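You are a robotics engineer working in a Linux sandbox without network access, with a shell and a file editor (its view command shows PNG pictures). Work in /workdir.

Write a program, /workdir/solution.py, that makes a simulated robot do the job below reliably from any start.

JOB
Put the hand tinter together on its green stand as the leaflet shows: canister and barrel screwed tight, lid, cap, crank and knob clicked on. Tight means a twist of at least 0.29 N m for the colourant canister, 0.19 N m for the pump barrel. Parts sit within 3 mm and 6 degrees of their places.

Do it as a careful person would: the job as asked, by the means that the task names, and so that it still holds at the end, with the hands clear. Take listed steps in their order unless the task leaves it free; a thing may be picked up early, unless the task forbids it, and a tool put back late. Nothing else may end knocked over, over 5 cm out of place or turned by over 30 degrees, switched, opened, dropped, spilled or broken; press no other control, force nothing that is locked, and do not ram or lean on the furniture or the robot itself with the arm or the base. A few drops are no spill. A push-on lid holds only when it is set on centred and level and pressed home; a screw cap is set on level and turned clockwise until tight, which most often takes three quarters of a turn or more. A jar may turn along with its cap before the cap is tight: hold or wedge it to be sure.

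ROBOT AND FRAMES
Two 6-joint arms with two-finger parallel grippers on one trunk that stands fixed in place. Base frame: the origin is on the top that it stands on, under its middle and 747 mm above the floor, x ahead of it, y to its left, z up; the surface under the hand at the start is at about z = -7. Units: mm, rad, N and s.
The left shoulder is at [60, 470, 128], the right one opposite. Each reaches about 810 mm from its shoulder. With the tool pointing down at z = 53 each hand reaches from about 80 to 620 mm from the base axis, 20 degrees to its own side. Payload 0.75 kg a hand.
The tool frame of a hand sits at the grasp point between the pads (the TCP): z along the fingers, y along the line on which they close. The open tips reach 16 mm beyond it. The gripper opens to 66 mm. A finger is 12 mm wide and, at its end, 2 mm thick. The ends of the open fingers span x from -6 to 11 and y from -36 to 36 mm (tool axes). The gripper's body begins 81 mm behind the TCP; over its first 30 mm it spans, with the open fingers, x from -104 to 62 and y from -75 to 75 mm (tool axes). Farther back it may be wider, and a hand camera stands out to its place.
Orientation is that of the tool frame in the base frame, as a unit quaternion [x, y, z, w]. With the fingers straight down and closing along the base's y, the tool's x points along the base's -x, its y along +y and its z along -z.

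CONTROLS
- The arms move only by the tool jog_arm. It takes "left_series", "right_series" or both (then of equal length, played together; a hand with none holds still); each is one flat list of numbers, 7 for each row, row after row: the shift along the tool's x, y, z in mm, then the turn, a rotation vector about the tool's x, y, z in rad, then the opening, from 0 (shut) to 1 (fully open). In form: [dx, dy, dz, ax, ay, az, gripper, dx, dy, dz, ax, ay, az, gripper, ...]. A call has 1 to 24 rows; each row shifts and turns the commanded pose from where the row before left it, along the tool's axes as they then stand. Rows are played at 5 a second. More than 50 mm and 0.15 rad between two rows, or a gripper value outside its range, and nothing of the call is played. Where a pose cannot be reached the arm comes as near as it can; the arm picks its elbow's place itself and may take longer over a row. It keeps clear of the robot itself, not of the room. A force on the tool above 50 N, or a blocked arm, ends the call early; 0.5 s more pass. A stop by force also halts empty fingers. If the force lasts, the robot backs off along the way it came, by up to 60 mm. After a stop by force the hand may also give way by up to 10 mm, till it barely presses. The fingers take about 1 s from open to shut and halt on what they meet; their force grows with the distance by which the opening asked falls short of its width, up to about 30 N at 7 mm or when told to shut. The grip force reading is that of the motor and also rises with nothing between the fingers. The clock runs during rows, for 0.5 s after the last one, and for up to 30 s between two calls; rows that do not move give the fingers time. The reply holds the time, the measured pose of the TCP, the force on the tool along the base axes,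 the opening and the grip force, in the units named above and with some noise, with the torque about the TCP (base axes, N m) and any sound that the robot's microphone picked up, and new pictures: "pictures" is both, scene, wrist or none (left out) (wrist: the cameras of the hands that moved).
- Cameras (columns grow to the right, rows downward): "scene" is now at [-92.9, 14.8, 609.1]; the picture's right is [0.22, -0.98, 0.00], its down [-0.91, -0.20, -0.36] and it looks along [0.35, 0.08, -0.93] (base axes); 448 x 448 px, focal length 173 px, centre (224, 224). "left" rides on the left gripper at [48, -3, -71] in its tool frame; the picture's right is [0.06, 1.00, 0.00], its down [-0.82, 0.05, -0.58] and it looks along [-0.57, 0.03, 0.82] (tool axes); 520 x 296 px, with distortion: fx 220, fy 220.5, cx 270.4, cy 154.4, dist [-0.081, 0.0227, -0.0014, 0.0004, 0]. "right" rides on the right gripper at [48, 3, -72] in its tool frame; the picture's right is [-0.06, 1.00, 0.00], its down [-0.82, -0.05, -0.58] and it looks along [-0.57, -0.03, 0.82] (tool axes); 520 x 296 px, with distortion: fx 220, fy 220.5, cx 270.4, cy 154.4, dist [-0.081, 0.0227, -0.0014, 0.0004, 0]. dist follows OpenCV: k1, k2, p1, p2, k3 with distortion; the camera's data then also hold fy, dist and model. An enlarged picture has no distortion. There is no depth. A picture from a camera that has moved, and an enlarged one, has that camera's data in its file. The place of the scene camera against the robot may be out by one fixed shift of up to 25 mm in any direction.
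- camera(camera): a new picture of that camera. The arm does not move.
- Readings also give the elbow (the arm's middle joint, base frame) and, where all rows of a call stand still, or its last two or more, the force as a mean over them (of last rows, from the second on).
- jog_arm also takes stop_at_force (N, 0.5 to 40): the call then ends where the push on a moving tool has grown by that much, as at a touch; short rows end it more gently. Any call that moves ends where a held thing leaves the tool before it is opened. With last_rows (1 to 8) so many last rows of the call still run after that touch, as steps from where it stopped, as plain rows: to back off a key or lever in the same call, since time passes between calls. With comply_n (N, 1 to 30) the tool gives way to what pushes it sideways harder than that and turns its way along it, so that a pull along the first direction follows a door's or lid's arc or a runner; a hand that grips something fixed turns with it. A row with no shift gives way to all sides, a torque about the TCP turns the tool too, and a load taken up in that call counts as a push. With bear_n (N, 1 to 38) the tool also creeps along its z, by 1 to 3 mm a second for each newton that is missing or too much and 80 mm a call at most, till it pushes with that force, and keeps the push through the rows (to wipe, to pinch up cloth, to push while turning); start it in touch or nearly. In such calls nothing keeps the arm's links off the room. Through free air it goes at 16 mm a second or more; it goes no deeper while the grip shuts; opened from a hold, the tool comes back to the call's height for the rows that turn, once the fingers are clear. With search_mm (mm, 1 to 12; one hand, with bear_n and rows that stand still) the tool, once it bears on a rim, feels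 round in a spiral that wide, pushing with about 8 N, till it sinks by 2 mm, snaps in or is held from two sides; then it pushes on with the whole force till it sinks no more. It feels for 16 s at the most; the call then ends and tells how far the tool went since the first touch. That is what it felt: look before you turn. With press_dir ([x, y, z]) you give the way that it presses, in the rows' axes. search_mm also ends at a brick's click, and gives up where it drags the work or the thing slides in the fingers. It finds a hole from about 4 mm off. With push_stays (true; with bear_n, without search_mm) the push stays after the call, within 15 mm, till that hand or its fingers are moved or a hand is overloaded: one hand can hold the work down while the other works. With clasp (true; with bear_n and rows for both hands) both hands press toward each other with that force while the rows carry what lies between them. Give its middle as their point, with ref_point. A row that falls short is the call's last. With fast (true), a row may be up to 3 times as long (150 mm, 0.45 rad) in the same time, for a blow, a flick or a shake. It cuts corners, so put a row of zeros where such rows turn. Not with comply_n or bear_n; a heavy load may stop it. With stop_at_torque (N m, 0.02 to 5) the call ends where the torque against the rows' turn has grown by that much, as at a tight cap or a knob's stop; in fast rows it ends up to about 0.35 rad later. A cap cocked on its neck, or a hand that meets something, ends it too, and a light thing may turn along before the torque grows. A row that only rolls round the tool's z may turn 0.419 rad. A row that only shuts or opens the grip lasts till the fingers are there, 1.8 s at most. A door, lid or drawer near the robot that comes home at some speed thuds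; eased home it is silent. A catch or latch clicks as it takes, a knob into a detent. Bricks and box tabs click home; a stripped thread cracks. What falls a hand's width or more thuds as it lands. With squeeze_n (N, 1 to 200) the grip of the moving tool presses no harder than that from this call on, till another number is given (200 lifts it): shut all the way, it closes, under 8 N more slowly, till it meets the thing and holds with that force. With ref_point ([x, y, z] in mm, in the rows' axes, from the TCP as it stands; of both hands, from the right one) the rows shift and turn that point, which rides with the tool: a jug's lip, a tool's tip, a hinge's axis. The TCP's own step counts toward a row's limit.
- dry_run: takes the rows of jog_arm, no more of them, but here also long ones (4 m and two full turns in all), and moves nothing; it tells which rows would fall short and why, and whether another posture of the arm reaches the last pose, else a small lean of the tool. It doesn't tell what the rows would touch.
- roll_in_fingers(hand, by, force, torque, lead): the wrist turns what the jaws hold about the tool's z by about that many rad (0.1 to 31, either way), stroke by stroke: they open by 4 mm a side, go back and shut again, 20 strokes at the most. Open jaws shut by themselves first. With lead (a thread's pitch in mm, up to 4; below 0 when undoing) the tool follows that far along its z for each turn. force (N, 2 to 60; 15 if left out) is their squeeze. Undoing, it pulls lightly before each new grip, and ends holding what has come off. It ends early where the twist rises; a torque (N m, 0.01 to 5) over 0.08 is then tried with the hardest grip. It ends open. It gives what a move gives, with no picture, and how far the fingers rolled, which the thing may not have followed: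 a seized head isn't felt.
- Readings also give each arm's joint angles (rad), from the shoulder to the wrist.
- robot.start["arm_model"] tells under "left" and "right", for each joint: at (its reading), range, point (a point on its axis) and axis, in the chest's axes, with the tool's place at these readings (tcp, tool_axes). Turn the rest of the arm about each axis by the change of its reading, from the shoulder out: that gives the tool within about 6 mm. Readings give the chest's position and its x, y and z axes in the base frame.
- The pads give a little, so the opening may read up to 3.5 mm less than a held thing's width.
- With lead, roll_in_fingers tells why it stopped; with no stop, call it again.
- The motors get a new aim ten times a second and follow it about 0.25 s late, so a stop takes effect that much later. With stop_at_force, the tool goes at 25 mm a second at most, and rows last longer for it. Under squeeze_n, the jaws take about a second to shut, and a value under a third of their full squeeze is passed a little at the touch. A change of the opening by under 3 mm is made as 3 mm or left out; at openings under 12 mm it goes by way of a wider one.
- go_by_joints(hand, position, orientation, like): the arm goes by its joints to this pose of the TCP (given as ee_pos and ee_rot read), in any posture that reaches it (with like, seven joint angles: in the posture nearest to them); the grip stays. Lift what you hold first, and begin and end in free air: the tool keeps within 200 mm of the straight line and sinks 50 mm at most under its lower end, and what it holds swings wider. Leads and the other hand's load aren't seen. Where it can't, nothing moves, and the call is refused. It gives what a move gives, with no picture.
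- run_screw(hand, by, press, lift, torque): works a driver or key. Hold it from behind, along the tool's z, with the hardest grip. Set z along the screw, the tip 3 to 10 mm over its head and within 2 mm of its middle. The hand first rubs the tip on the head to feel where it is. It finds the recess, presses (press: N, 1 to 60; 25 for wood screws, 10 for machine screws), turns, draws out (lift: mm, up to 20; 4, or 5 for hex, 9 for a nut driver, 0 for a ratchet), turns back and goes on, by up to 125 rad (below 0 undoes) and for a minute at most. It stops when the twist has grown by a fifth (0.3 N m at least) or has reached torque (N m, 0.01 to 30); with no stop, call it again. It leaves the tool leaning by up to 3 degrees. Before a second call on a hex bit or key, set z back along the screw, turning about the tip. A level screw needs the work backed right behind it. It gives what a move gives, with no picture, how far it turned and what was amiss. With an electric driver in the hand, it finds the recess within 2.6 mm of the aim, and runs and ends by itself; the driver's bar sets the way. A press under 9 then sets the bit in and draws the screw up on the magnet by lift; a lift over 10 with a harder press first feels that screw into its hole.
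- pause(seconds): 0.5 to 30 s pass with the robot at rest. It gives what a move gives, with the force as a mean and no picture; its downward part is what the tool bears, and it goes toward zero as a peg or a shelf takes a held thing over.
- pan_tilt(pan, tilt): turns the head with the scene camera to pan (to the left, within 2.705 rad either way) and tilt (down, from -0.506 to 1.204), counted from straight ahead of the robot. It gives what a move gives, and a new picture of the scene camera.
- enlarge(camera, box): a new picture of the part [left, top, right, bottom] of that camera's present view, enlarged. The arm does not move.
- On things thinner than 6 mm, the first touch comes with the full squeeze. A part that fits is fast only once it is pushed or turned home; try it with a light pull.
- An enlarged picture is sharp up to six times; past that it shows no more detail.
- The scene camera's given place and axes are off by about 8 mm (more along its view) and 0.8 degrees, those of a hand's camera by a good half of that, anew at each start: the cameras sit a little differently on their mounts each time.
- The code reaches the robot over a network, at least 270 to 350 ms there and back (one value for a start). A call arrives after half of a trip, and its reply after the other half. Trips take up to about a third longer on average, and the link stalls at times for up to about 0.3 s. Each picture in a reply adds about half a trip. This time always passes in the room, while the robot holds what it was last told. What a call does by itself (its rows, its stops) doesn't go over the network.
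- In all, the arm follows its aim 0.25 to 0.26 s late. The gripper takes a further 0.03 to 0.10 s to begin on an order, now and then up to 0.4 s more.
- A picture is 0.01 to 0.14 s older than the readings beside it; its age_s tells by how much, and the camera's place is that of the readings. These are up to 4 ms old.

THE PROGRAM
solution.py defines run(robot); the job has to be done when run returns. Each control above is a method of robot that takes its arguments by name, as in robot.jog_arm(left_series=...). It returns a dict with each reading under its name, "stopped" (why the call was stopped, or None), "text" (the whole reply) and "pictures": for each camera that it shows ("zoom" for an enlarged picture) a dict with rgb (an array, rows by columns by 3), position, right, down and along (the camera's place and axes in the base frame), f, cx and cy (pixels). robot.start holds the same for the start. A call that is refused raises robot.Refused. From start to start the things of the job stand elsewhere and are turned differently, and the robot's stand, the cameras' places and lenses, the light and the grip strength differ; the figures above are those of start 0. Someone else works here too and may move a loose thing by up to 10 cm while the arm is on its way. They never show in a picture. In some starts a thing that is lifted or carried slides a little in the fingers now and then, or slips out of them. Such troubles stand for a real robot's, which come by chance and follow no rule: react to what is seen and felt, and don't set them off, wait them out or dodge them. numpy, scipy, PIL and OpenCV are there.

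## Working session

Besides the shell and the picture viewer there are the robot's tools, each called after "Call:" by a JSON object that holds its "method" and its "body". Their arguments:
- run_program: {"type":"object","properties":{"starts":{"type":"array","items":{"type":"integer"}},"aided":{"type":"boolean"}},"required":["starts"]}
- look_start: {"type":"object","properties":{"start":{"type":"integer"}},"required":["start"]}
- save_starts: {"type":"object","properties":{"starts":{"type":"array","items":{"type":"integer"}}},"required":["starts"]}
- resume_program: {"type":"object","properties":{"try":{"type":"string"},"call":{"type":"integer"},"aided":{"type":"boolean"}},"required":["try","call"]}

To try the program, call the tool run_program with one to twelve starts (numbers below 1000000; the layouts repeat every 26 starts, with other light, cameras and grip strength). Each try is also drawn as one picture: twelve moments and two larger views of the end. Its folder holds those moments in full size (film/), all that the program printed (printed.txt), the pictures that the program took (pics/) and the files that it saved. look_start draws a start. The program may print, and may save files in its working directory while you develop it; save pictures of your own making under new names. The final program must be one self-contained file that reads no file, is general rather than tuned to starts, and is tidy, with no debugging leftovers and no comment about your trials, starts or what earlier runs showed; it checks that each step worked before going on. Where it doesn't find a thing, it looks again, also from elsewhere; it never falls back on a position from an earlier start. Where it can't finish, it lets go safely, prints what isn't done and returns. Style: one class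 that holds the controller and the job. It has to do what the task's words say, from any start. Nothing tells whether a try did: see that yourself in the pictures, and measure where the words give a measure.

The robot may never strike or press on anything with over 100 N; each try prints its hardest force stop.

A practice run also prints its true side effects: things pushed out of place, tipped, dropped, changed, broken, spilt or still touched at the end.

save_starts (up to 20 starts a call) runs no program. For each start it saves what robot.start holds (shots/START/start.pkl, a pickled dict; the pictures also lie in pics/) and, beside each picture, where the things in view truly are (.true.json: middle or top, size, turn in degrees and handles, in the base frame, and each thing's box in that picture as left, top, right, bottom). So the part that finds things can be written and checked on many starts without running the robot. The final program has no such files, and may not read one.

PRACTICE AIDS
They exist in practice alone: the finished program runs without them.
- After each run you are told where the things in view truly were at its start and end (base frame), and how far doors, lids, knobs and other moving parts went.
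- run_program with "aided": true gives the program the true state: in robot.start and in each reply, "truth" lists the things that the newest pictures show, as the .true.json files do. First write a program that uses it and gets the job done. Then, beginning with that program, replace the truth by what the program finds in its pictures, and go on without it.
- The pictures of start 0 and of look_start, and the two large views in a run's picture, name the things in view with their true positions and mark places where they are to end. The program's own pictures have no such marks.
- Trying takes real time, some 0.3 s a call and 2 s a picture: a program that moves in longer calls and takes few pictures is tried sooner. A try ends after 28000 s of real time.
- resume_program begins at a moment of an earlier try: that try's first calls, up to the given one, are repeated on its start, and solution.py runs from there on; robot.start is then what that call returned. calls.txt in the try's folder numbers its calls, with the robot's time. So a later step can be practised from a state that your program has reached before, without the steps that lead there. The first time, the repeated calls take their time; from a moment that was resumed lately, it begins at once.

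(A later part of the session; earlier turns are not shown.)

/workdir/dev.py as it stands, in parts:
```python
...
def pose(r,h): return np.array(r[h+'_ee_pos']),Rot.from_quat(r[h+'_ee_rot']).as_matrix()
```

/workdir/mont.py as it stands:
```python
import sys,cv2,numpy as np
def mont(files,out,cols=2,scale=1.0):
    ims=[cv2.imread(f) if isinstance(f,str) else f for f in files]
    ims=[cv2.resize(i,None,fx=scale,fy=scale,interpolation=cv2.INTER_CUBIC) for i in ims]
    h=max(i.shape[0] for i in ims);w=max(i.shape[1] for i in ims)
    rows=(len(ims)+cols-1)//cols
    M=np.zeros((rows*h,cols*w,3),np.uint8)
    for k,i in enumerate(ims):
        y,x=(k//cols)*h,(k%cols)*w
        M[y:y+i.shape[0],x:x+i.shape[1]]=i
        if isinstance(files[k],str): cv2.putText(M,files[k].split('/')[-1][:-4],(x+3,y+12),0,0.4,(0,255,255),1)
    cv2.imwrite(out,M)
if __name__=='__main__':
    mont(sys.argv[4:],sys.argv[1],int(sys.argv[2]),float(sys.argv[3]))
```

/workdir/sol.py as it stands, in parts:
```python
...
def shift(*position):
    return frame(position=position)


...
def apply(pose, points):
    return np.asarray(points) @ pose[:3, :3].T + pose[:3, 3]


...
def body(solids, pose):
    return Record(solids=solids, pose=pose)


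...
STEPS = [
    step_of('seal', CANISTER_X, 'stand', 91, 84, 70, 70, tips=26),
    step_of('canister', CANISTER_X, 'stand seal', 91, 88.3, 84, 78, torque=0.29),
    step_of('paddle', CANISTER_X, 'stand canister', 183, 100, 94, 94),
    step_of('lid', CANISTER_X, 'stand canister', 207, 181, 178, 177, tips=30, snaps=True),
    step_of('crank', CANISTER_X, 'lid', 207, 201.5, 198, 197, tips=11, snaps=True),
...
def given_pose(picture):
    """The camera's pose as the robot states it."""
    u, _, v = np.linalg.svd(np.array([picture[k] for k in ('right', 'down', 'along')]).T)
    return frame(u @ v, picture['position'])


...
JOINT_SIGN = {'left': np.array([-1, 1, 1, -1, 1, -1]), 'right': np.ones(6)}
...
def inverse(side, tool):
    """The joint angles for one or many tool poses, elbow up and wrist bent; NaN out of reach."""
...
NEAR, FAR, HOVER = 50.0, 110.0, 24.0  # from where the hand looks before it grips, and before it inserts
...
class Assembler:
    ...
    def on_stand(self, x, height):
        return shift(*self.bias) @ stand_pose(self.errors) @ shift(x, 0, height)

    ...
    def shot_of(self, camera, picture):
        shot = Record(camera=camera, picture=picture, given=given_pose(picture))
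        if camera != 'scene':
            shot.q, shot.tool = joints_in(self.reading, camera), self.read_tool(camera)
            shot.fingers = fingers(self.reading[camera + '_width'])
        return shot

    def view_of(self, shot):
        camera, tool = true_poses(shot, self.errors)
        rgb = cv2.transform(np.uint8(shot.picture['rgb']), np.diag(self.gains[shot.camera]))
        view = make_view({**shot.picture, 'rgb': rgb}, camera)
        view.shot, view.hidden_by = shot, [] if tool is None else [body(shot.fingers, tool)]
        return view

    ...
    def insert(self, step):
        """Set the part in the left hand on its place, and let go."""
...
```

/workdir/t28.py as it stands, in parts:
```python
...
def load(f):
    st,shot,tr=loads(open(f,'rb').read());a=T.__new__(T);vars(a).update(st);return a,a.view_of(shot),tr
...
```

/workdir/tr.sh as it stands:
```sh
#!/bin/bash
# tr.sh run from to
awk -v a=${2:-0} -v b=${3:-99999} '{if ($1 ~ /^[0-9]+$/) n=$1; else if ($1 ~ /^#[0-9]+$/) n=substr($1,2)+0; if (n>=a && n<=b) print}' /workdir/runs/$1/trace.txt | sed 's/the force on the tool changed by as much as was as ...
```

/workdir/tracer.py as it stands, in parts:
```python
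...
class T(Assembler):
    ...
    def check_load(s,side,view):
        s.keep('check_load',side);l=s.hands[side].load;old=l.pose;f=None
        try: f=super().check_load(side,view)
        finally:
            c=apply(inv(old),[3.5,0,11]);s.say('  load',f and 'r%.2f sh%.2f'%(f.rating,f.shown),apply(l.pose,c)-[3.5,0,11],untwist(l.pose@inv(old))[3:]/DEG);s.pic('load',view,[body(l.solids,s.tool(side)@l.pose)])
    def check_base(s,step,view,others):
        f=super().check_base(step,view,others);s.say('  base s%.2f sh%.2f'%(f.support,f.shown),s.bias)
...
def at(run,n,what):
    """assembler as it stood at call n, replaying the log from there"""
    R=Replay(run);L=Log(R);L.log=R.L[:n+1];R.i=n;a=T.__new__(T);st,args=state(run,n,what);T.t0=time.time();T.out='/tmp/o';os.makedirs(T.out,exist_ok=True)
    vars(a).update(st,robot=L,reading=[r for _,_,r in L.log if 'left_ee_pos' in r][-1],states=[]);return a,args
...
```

```bash
cd /workdir && cat > t41.py <<'E'
from tracer import *
import json
from PIL import Image
def fake(a,f,width):
    p=json.load(open(f+'.json'));p['rgb']=np.array(Image.open(f+'.png').convert('RGB'))
    tool=given_pose(p)@inv(a.hands['left'].mount);q=inverse('left',tool)
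    a.reading={**a.reading,'left_joint angles':np.insert(q*JOINT_SIGN['left'],2,0).tolist(),'left_ee_pos':tool[:3,3].tolist(),'left_width':width}
    return a.view_of(a.shot_of('left',p))
if __name__=='__main__':
  for n in(647,697,743,816):
    a,_=at('062_start5001',390,'check_load');st=STEPS[4];a.bias=np.zeros(3)
    v=fake(a,'runs/061_start5001/pics/%d_zoom'%n,20.9)
    l=a.hands['left'].load;l.pose=inv(a.tool('left'))@a.on_stand(st.x,st.entry+HOVER)
    c=apply(l.pose,[0,0,10.5]);print(n,c,l.pose[:3,0],l.pose[:3,2]);l.pose=shift(*(np.array([3.5,0,12])-c))@l.pose
    f=a.check_load('left',v);a.check_base(st,v,[body(l.solids,a.tool('left')@l.pose)]);os.rename('/tmp/o/v0390_load.jpg','/tmp/o/l%d.jpg'%n)
E
./py t41.py && python3 mont.py /tmp/m.png 2 1.2 /tmp/o/l647.jpg /tmp/o/l697.jpg /tmp/o/l743.jpg /tmp/o/l816.jpg
```

```text
647 [ 3.2  0.1 17.1] [ 0.2 -0.9  0.5] [ 0.9  0.  -0.3]
 390 t727   load r0.83 sh0.81 [-0.4  0.5  3.6] [-3.4  1.1  1.9]
 390 t727   base s0.93 sh0.33 [-1.8 -1.7  0.7]
697 [ 1.4  1.2 16.9] [ 0.2 -0.8  0.5] [ 0.9  0.  -0.4]
 390 t727   load r0.92 sh0.81 [-0.5  0.7  3.8] [-1.  -1.5 -0.2]
 390 t727   base s0.88 sh0.31 [-1.8 -1.6  0.4]
743 [ 4.  -0.2 16.3] [ 0.2 -0.8  0.5] [ 0.9  0.  -0.4]
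 390 t727   load r0.84 sh0.83 [-0.2  0.5  4. ] [-3.5  3.6  0. ]
 390 t727   base s0.87 sh0.32 [-2.  -1.4  0.6]
816 [ 2.2 -0.9 18.9] [-0.  1.  0.] [ 0.3  0.  -1. ]
 390 t727   load r0.91 sh0.36 [-1.2  0.5  2.4] [-4.5 -5.7 12.3]
 390 t727   base s0.90 sh0.64 [-1.2 -1.6  1.5]
```

View /tmp/m.png

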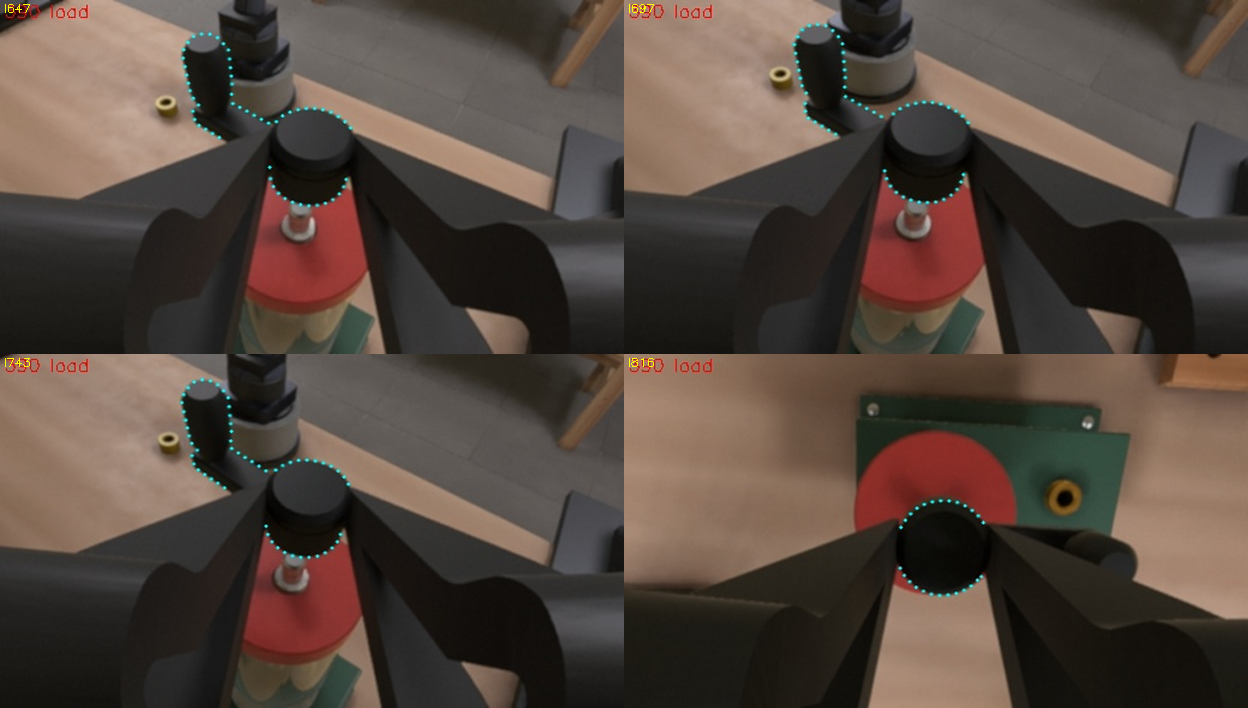

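```bash
cd /workdir && for r in runs/059* runs/060* runs/062*; do awk -v r=$(basename $r) '/STEP/{s=$4} /inspect/ && (s=="paddle"||s=="crank"){print s, r, $0}' $r/trace.txt; done | sed 's/  */ /g' | sort -s -k1,1 | cut -c1-170
```

```text
crank 059_start107 378 t761 inspect True r0.83 s0.75 sh1.00 [ 1.2 -0.2 0.5] [-0. -0.6 0.5] T [13. -5.] yaw-0 tilt0 foot199
crank 059_start117 433 t813 inspect True r0.92 s0.81 sh1.00 [ 0.8 0.5 -0.9] [ 0.8 -0.3 -0.1] T [16. -6.] yaw-0 tilt0 foot197
crank 059_start117 436 t818 inspect True r0.89 s0.79 sh1.00 [1.2 0.4 0.4] [ 0.1 0. -0.8] T [16. -5.] yaw-0 tilt0 foot197
crank 059_start118 358 t692 inspect True r0.76 s0.67 sh0.93 [ 1. 0.2 -0.5] [0.5 0.7 1.5] T [17. 5.] yaw2 tilt0 foot198
crank 059_start119 373 t681 inspect True r0.86 s0.78 sh0.99 [ 0.8 -0.6 1.3] [-0.3 -0.2 0.7] T [19. 5.] yaw-1 tilt0 foot198
crank 059_start120 334 t606 inspect True r1.05 s0.91 sh1.00 [1. 0.7 0.9] [-0.3 -0.1 -0.1] T [17. 3.] yaw0 tilt0 foot199
crank 059_start121 385 t748 inspect True r1.08 s0.94 sh1.00 [ 0.8 -0.9 -0.1] [-0. -0.2 0. ] T [17. -6.] yaw-0 tilt0 foot197
crank 059_start123 362 t665 inspect True r0.91 s0.81 sh1.00 [1. 0. 0.6] [-0.1 -0.3 -1.6] T [14. -6.] yaw-2 tilt0 foot199
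crank 059_start124 368 t722 inspect True r1.02 s0.87 sh1.00 [ 1. -0.6 -0.2] [-0.3 -0.1 -0.5] T [19. -2.] yaw-0 tilt0 foot197
crank 059_start125 319 t582 inspect True r0.88 s0.78 sh0.98 [ 1. -0.6 1.3] [ 0.2 -0. 0.4] T [17. -7.] yaw-1 tilt0 foot198
crank 059_start126 375 t692 inspect True r0.99 s0.87 sh0.77 [0.7 0.3 0.2] [ 0.2 0.4 -1.6] T [17. -2.] yaw-2 tilt0 foot199
crank 060_start105 362 t713 inspect True r0.79 s0.73 sh1.00 [ 0.8 -0.1 1.1] [-0. 0. -1.4] T [18. -4.] yaw-1 tilt0 foot198
crank 060_start127 349 t674 inspect True r0.80 s0.72 sh1.00 [0.7 0.2 0.9] [ 0.4 0.6 -2. ] T [13. -3.] yaw-0 tilt1 foot199
crank 060_start128 382 t734 inspect True r0.77 s0.69 sh1.00 [ 0.8 -0.5 0.2] [-0.1 -0.2 1.7] T [15. -1.] yaw-1 tilt0 foot200
crank 060_start129 387 t668 inspect True r0.81 s0.75 sh1.00 [0.8 0.3 1. ] [-0.1 0.9 -2.6] T [18. -1.] yaw-2 tilt1 foot197
crank 060_start130 335 t682 inspect True r1.06 s0.92 sh1.00 [ 0.8 -0.5 -0. ] [-0.1 0. 0.3] T [17. 3.] yaw-1 tilt0 foot199
crank 060_start131 368 t706 inspect True r0.77 s0.72 sh1.00 [ 0.7 -0.2 0.5] [-0.1 0.1 -0.7] T [18. -4.] yaw-1 tilt0 foot199
crank 060_start132 468 t849 inspect True r0.83 s0.76 sh1.00 [ 1.1 -0.7 0.5] [-0.1 -0.4 0.4] T [15. -2.] yaw-1 tilt0 foot198
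crank 060_start133 431 t796 inspect True r0.85 s0.76 sh0.97 [ 1.3 -0.2 -0.1] [-0.2 -0.2 0.9] T [13. -4.] yaw0 tilt0 foot200
crank 060_start134 361 t707 inspect True r1.08 s0.93 sh1.00 [ 0.9 -0.4 -0. ] [-0.2 -0.1 -0.1] T [13. -4.] yaw-0 tilt0 foot199
crank 060_start136 396 t731 inspect True r1.01 s0.83 sh1.00 [ 0.6 0.8 -0.6] [-0.1 -0.1 0.1] T [15. -3.] yaw-0 tilt0 foot200
crank 060_start137 307 t581 inspect True r1.06 s0.91 sh1.00 [ 1.3 0.2 -0.9] [-0.1 -0.1 -1.1] T [17. 2.] yaw-2 tilt1 foot200
crank 062_start5001 407 t749 inspect True r0.79 s0.72 sh1.00 [1. 0.5 1. ] [ 0.1 0.4 -2.7] T [16. 3.] yaw-3 tilt1 foot201
crank 062_start5001 423 t784 inspect True r0.74 s0.68 sh1.00 [0.1 0.3 0.7] [ 0. 1. -2.9] T [15. 3.] yaw-4 tilt1 foot200
crank 062_start5001 436 t809 inspect False r0.79 s0.73 sh1.00 [ 0.8 -0.3 0.4] [ 0.6 0.8 -18.2] T [15. -1.] yaw-19 tilt1 foot200
crank 062_start5001 448 t833 inspect True r0.99 s0.87 sh1.00 [ 5. 0.6 -2.4] [ 0.8 0.8 -0.8] T [18. 3.] yaw-2 tilt0 foot200
crank 062_start5006 555 t936 inspect True r0.89 s0.78 sh1.00 [ 0.4 1. -0.7] [ 0.5 1.2 -1.6] T [17. 5.] yaw-1 tilt0 foot199
crank 062_start5006 574 t975 inspect True r0.96 s0.85 sh1.00 [ 0.2 0.3 -0.3] [-0.7 0.7 -1.4] T [17. 5.] yaw-1 tilt0 foot198
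crank 062_start5006 586 t995 inspect False r0.94 s0.85 sh1.00 [ 0.3 0.7 -0.4] [ -0.3 0.5 -18.3] T [16. 1.] yaw-18 tilt0 foot198
crank 062_start5006 599 t1019 inspect True r0.93 s0.84 sh1.00 [0.3 0.3 0.4] [-0.5 0.9 -1.8] T [17. 4.] yaw-1 tilt1 foot197
crank 062_start5011 437 t803 inspect True r0.82 s0.74 sh1.00 [ 0.8 -0.4 1. ] [-0. -0.6 0.6] T [13. -6.] yaw1 tilt0 foot199
crank 062_start5011 458 t848 inspect True r0.88 s0.77 sh1.00 [ 0.3 -0.3 0.5] [-0.1 0.9 0.6] T [13. -5.] yaw-0 tilt0 foot198
crank 062_start5011 471 t870 inspect False r0.75 s0.72 sh1.00 [0.5 0.6 0.3] [ 0.4 0.3 -16.7] T [14. -9.] yaw-16 tilt0 foot198
crank 062_start5011 484 t894 inspect True r1.00 s0.87 sh1.00 [ 2.5 1.7 -0.9] [-0.3 0. -0.1] T [14. -5.] yaw1 tilt0 foot198
paddle 059_start107 244 t519 inspect True r1.09 s0.78 sh0.86 [0.1 0.7 1.1] [-0.1 -0.2 0.5] T [-4. -4.] yaw-0 tilt0 foot96
paddle 059_start117 297 t584 inspect True r1.16 s0.82 sh0.91 [-0.2 0.1 0.4] [ 0.3 0. -0.4] T [ 0. -6.] yaw-0 tilt0 foot94
paddle 059_start118 241 t505 inspect True r1.05 s0.75 sh0.87 [0.6 1.2 0.9] [ 0.3 -0.7 0.5] T [0. 7.] yaw-1 tilt0 foot95
paddle 059_start119 244 t471 inspect True r1.18 s0.84 sh0.90 [-0.3 -0. -0.2] [ 0.1 0.1 -0.4] T [4. 6.] yaw-2 tilt0 foot95
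paddle 059_start120 243 t477 inspect True r1.11 s0.82 sh0.91 [-0.5 0.8 1. ] [-0.8 0.3 0.5] T [1. 6.] yaw1 tilt0 foot96
paddle 059_start121 259 t525 inspect True r1.06 s0.75 sh0.90 [-0.3 -0.3 0.5] [0.5 0.1 0.8] T [ 1. -6.] yaw1 tilt0 foot94
paddle 059_start122 249 t498 inspect True r1.11 s0.83 sh0.90 [-0.3 -0.4 0.5] [-0.5 0.3 -0.4] T [ 1. -4.] yaw-0 tilt0 foot96
paddle 059_start123 237 t464 inspect True r1.05 s0.81 sh0.87 [0.5 0.3 0.5] [-0.4 -0.5 0.4] T [-3. -4.] yaw1 tilt0 foot96
paddle 059_start124 256 t520 inspect True r1.10 s0.85 sh0.87 [-0. 0.3 0.6] [-0.2 -0.2 1. ] T [ 2. -1.] yaw1 tilt0 foot94
paddle 059_start125 230 t455 inspect True r1.14 s0.85 sh0.89 [ 0.1 -0.2 0.4] [-0.1 -0.2 0.6] T [ 0. -6.] yaw0 tilt0 foot95
paddle 059_start126 255 t518 inspect True r1.12 s0.82 sh0.86 [-0. 0.3 0.1] [ 0.1 0.1 -2.1] T [ 1. -2.] yaw-3 tilt0 foot96
paddle 060_start105 259 t562 inspect True r1.02 s0.79 sh0.90 [ 0.1 -0.2 0.4] [-0.2 -0.1 0.3] T [ 2. -2.] yaw-0 tilt0 foot95
paddle 060_start127 250 t498 inspect True r1.14 s0.84 sh0.88 [0. 0.1 0.5] [-0.1 -0. 0.4] T [-3. -1.] yaw1 tilt0 foot96
paddle 060_start128 289 t598 inspect True r1.05 s0.77 sh0.91 [-0.3 0.1 0.1] [-0.3 0.2 0.6] T [-0. -1.] yaw-0 tilt0 foot97
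paddle 060_start129 293 t536 inspect True r1.01 s0.81 sh0.92 [ 0.2 -0. 0.2] [-0. -0.1 1. ] T [1. 1.] yaw0 tilt0 foot94
paddle 060_start130 227 t471 inspect True r0.87 s0.69 sh0.90 [ 0. -0. 0.3] [ 0. -0.1 0.1] T [1. 4.] yaw-1 tilt0 foot96
paddle 060_start130 231 t481 inspect True r0.84 s0.61 sh0.87 [ 0. -0. 0.8] [-0.2 0. 0.5] T [1. 5.] yaw-1 tilt0 foot96
paddle 060_start131 265 t559 inspect True r1.09 s0.80 sh0.87 [-0.8 -0. 0.5] [-0.1 0.7 -2.4] T [ 2. -2.] yaw-2 tilt0 foot96
paddle 060_start132 286 t548 inspect True r1.19 s0.83 sh0.90 [-0. -0.1 0.3] [-0.1 0.1 -0.1] T [-1. -0.] yaw-0 tilt0 foot95
paddle 060_start133 304 t578 inspect True r1.03 s0.76 sh0.86 [0.2 0.4 0.8] [-0.1 -0.1 -0.6] T [-3. -4.] yaw-1 tilt0 foot97
paddle 060_start134 236 t504 inspect True r1.15 s0.82 sh0.90 [-0.2 0.2 -0.1] [-0.1 0.3 0.2] T [-2. -3.] yaw1 tilt0 foot96
paddle 060_start135 262 t524 inspect True r1.12 s0.83 sh0.91 [-0.1 0.1 0.3] [-0.3 -0. 0. ] T [4. 7.] yaw-1 tilt0 foot95
paddle 060_start136 235 t441 inspect True r1.06 s0.82 sh0.90 [ 0.2 -0.8 -0.2] [-0.7 -0. 0.7] T [-1. -3.] yaw2 tilt0 foot97
paddle 060_start137 228 t460 inspect True r1.13 s0.82 sh0.89 [ 1.3 -0.1 0.4] [-0.1 -0.9 -0.3] T [0. 3.] yaw-0 tilt0 foot97
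paddle 062_start5001 301 t585 inspect False r1.12 s0.75 sh0.90 [ 0.3 -0.2 4.4] [ 0.5 0.7 -0.1] T [0. 4.] yaw-1 tilt0 foot98
paddle 062_start5001 308 t599 inspect True r0.87 s0.64 sh0.87 [ 0.4 -0.1 0.7] [-0.4 0. -0.9] T [0. 3.] yaw-1 tilt0 foot98
paddle 062_start5006 302 t536 inspect False r1.07 s0.76 sh0.87 [-0.1 0.6 0.3] [ 0.1 -0.5 -3.9] T [-0. 7.] yaw-3 tilt0 foot96
paddle 062_start5006 307 t547 inspect False r1.00 s0.69 sh0.88 [-0.1 1. 0. ] [ 0.8 -0.6 -4.1] T [-0. 6.] yaw-3 tilt0 foot96
paddle 062_start5006 311 t554 inspect False r1.00 s0.77 sh0.85 [-0.2 -0.8 -0.6] [-0.9 -0.1 -3.2] T [-0. 6.] yaw-3 tilt0 foot96
paddle 062_start5006 373 t634 inspect True r1.11 s0.81 sh0.87 [0.1 0.6 0.3] [-0.1 -0.2 0.1] T [1. 6.] yaw1 tilt0 foot96
paddle 062_start5011 298 t572 inspect False r1.18 s0.82 sh0.90 [0.1 0.1 4.3] [-0.3 0.5 0.1] T [-2. -5.] yaw1 tilt0 foot96
paddle 062_start5011 303 t583 inspect True r0.86 s0.62 sh0.87 [0.1 0.4 0.2] [0.2 0. 2.3] T [-2. -5.] yaw1 tilt0 foot96
```

```bash
cd /workdir && cat runs/061_start5006/printed.txt; ls runs/061_start5006/pics | grep png | sed 's/_zoom.png//' | sort -n | tr '\n' ' '
```

```text
seal: it slipped out of the fingers
000_left.png 000_right.png 000_scene.png 003_scene.png 004_scene.png 005_scene.png 006_scene.png 007 008 009 010 011 012 016 020 023 029 032 034 040 043 045 052 056 062 064 067 071 073 076 086 091 104 128 133 139 143 155 175 180 184 190 205 220 225 265 270 274 288 323 329 333 346 409 430 434 439 444 451 464 479 496 501 513 527 537 541 555 573 577 589 611 719 725 729 741 769 780 786 790 803 833 851 855 867 888 894 898 911 939 
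```

```bash
cd /workdir && ./tr.sh 059_start122 440 600 | grep -v '^ *#' | cut -c1-130; echo; ./tr.sh 062_start5006 490 560 | grep -v '^ *#'| cut -c1-130; echo; ./tr.sh 060_start132 415 470 | grep -v '^ *#'| cut -c1-130;  echo; ./tr.sh 059_start126 325 376 | grep -v '^ *#'| cut -c1-130
```

```text
 443 t997 look crank r0.94 moved [-0.1 0.2 0. ] tilt 90 sunk -0.4
 447 t1000 look crank r0.87 moved [ 0.5 -0.2 -0.2] tilt 90 sunk -0.6
 457 t1016 take left score -2.6 slant 40 site 14 w 20.1 [281.2 306.3 10.5]
 462 t1031 load r0.83 sh0.76 [-0.1 0.1 0. ] [-0.1 -1. 0.5]
 462 t1031 base s0.77 sh0.64 [ 0.3 -2.8 1.5]
 466 t1038 settle 1 [-0. -0.8 -4.8] [ 1.6 -1.1 -5.7]
 471 t1044 lower 5 [-38.8 -0. 206.9] HIGH F [0.9, 1.7, 10.6]
 473 t1047 settle 1 [ 0.3 1.5 -1.7] [ 0.7 -0.6 -2.9]
 476 t1051 lower 3 [-38.2 0. 206.7] HIGH F [-1.8, 3.5, 5.7]
 478 t1053 settle 1 [ 0.8 1.2 -3.2] [ 0.6 -0.3 -2.8]
 481 t1057 lower 3 [-38.1 -0.2 207. ] HIGH F [-0.4, 3.3, 8.1]
 484 t1060 settle 2 [ 2.5 0.9 -4.2] [ 1. -0.5 -4.6]
 488 t1066 lower 4 [-38.5 1.2 206.9] HIGH F [-2.5, 3.4, 4.6]
 493 t1072 settle 4 [-0.2 -0.9 -5. ] [ 0.7 -1.1 -5. ]
 497 t1077 lower 4 [-36.7 0. 206.7] HIGH F [-0.8, 3.9, 6.8]
 500 t1080 settle 2 [ 1.1 1. -5. ] [ 1. -0.4 -4.6]
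 504 t1086 lower 4 [-36.7 -0.1 206.7] HIGH F [0.6, 4.1, 9.0]
 508 t1090 load r0.88 sh0.77 [ 0.2 -0. 0.7] [ 0. -0.3 -0.3]
 508 t1090 base s0.82 sh0.63 [ 0.4 -2.7 1.3]
 513 t1098 settle 2 [ 0. 0.3 -3.6] [ 0.5 -0.5 -3.7]
 517 t1103 lower 4 [-39.3 -0.3 206.4] HIGH F [-0.7, 3.6, 8.1]
 519 t1106 settle 1 [ 2. -0.7 -3.5] [ 1.7 -1. -4.8]
 522 t1109 lower 3 [-38.6 -0. 206.1] HIGH F [-1.7, 3.4, 7.5]
 524 t1112 settle 1 [ 1.8 -0.1 -3.4] [ 1.1 -1.1 -4.3]
 528 t1117 lower 4 [-39.5 -0.3 206.1] HIGH F [0.0, 2.3, 8.9]
 530 t1120 settle 1 [ 1.8 0.1 -4.2] [ 0.7 -0.7 -3.4]
 533 t1124 lower 3 [-39.4 0.5 206.1] HIGH F [-1.1, 4.7, 9.9]
 536 t1127 settle 2 [ 0. -0.2 -3.6] [ 0.9 -0.8 -4.4]
 540 t1132 lower 4 [-38.9 -0.8 206. ] HIGH F [0.6, 2.1, 9.4]
 545 t1138 settle 4 [ 2.8 -0.3 -4.2] [ 0.5 -0.9 -3.4]
 549 t1143 lower 4 [-39.3 0. 205.9] HIGH F [-0.7, 2.7, 9.7]
 553 t1148 load r0.92 sh0.73 [ 0.2 -0.6 -1.4] [-0.1 -0.5 0.2]
 553 t1148 base s0.79 sh0.65 [ 0.3 -2.4 1.4]
 558 t1155 settle 2 [ 0.2 0.4 -4.1] [ 1.4 -0.5 -4.4]
 566 t1166 lower 8 [-40.1 -1.2 196.2] ok F [0.2, 1.1, 7.9]
 569 t1171 STEP valve 1915s
 574 t1178 look valve r0.86 moved [-0.4 3.9 -0.1] tilt 0 sunk -0.2
 578 t1182 look valve r0.92 moved [-0.2 0.2 0.1] tilt 0 sunk -0.1
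 587 t1197 take left score 5.4 slant 30 site 18 w 14.6 [368.1 199.9 20.9]
 590 t1201 load r1.03 sh0.73 [ 0.2 -0.4 -0.5] [-0.1 0. -0.2]
 590 t1201 base s0.95 sh0.25 [ 0.5 -1.5 -0.8]
 597 t1211 settle 4 [-1.3 0.9 -5.5] [-0. 1.2 -4.6]

 490 t842 look crank r0.88 moved [0.9 0.2 0.6] tilt 90 sunk 0.5
 500 t857 take left score -13.3 slant 70 site 13 w 20.7 [168.5 242.8 22.1]
 507 t877 load r0.78 sh0.72 [0.6 0.1 2. ] [-0. 0.7 3.6]
 507 t877 base s0.79 sh0.37 [-0.3 1.2 1.5]
 511 t883 settle 1 [ 0.8 0.3 -4. ] [ 1.2 -0.9 -4.1]
 514 t887 lower 3 [-40.7 -1. 209. ] HIGH F [-2.6, 0.7, 0.7]
 517 t890 settle 2 [ 2.3 -1.7 -5.9] [ 1.2 -0.7 -5.8]
 527 t902 lower 10 [-39.6 -0.3 206.2] HIGH F [-1.0, 0.2, 3.2]
 528 t904 settle 0 [ 1.7 -0.6 -5.4] [ 1.7 -0.6 -5.4]
 532 t908 lower 4 [-40.2 -0. 207.2] HIGH F [-2.8, 1.4, 0.1]
 534 t911 settle 1 [ 1.5 -1.1 -5.4] [ 1.4 -1. -5.3]
 538 t916 lower 4 [-40.1 0.1 208.5] HIGH F [-2.9, 1.0, -0.3]
 540 t918 settle 1 [ 1.5 -1.1 -5. ] [ 1.3 -1.1 -6.2]
 551 t931 lower 11 [-38.5 1.2 196.3] ok F [-0.9, 0.9, 5.7]
 555 t936 base s0.48 sh0.89 [0.6 1. 1.3]
 555 t936 inspect True r0.89 s0.78 sh1.00 [ 0.4 1. -0.7] [ 0.5 1.2 -1.6] T [17. 5.] yaw-1 tilt0 foot199

 418 t782 take left score -6.2 slant 48 site 14 w 20.8 [441.9 443.3 14.8]
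 423 t796 load r0.82 sh0.73 [ 0.4 0.6 -0.1] [-0.1 -1.1 -0.3]
 423 t796 base s0.94 sh0.47 [ 0.5 -0.8 1.2]
 431 t806 settle 5 [-0.6 0.1 -5. ] [ 0.1 -0.2 -2.4]
 435 t811 lower 4 [-38.6 0.1 207.1] HIGH F [-1.8, 2.4, 4.4]
 441 t817 settle 5 [ 0.6 0.6 -5.1] [ 0.5 -0.6 -5.1]
 443 t820 lower 2 [-39.6 0.4 211.2] HIGH F [-0.3, 1.0, 0.8]
 445 t822 settle 1 [ 2.6 -0.1 -6.7] [ 1.3 -1.1 -5.3]
 447 t824 lower 2 [-41.2 0.8 215.4] HIGH F [1.1, -1.0, 1.5]
 449 t826 settle 1 [ 2. -2. -5.9] [ 0.9 -1.2 -5.2]
 464 t844 lower 15 [-40.5 -1.3 197.6] ok F [2.6, -2.2, 11.7]
 468 t849 base s0.54 sh0.69 [ 1.1 -0.2 0.9]
 468 t849 inspect True r0.83 s0.76 sh1.00 [ 1.1 -0.7 0.5] [-0.1 -0.4 0.4] T [15. -2.] yaw-1 tilt0 foot198

 328 t622 take left score -3.5 slant 40 site 14 w 20.2 [184.4 269.8 10.3]
 333 t637 load r0.89 sh0.61 [ 0.6 -0.4 0.3] [-3.2 -1. 0.8]
 333 t637 base s0.89 sh0.57 [-0.4 -0.6 0.7]
 339 t646 settle 3 [ 0.4 -0.3 -6.4] [ 0.9 -1.2 -5.3]
 346 t656 lower 7 [-38.6 0.4 207.1] HIGH F [4.4, -2.4, 9.6]
 351 t661 settle 4 [ 0.9 0.6 -5.2] [ 0.8 -0.2 -5.1]
 355 t666 lower 4 [-39.5 0.3 208.3] HIGH F [-1.6, 1.4, 0.2]
 360 t672 settle 4 [ 1.7 -0.5 -5.6] [ 0.7 -0.7 -4.6]
 371 t687 lower 11 [-39.4 0.4 201.4] ok F [0.4, -0.4, 1.9]
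 375 t692 base s0.95 sh0.20 [ 0. -0.5 0.6]
 375 t692 inspect True r0.99 s0.87 sh0.77 [0.7 0.3 0.2] [ 0.2 0.4 -1.6] T [17. -2.] yaw-2 tilt0 foot199
```

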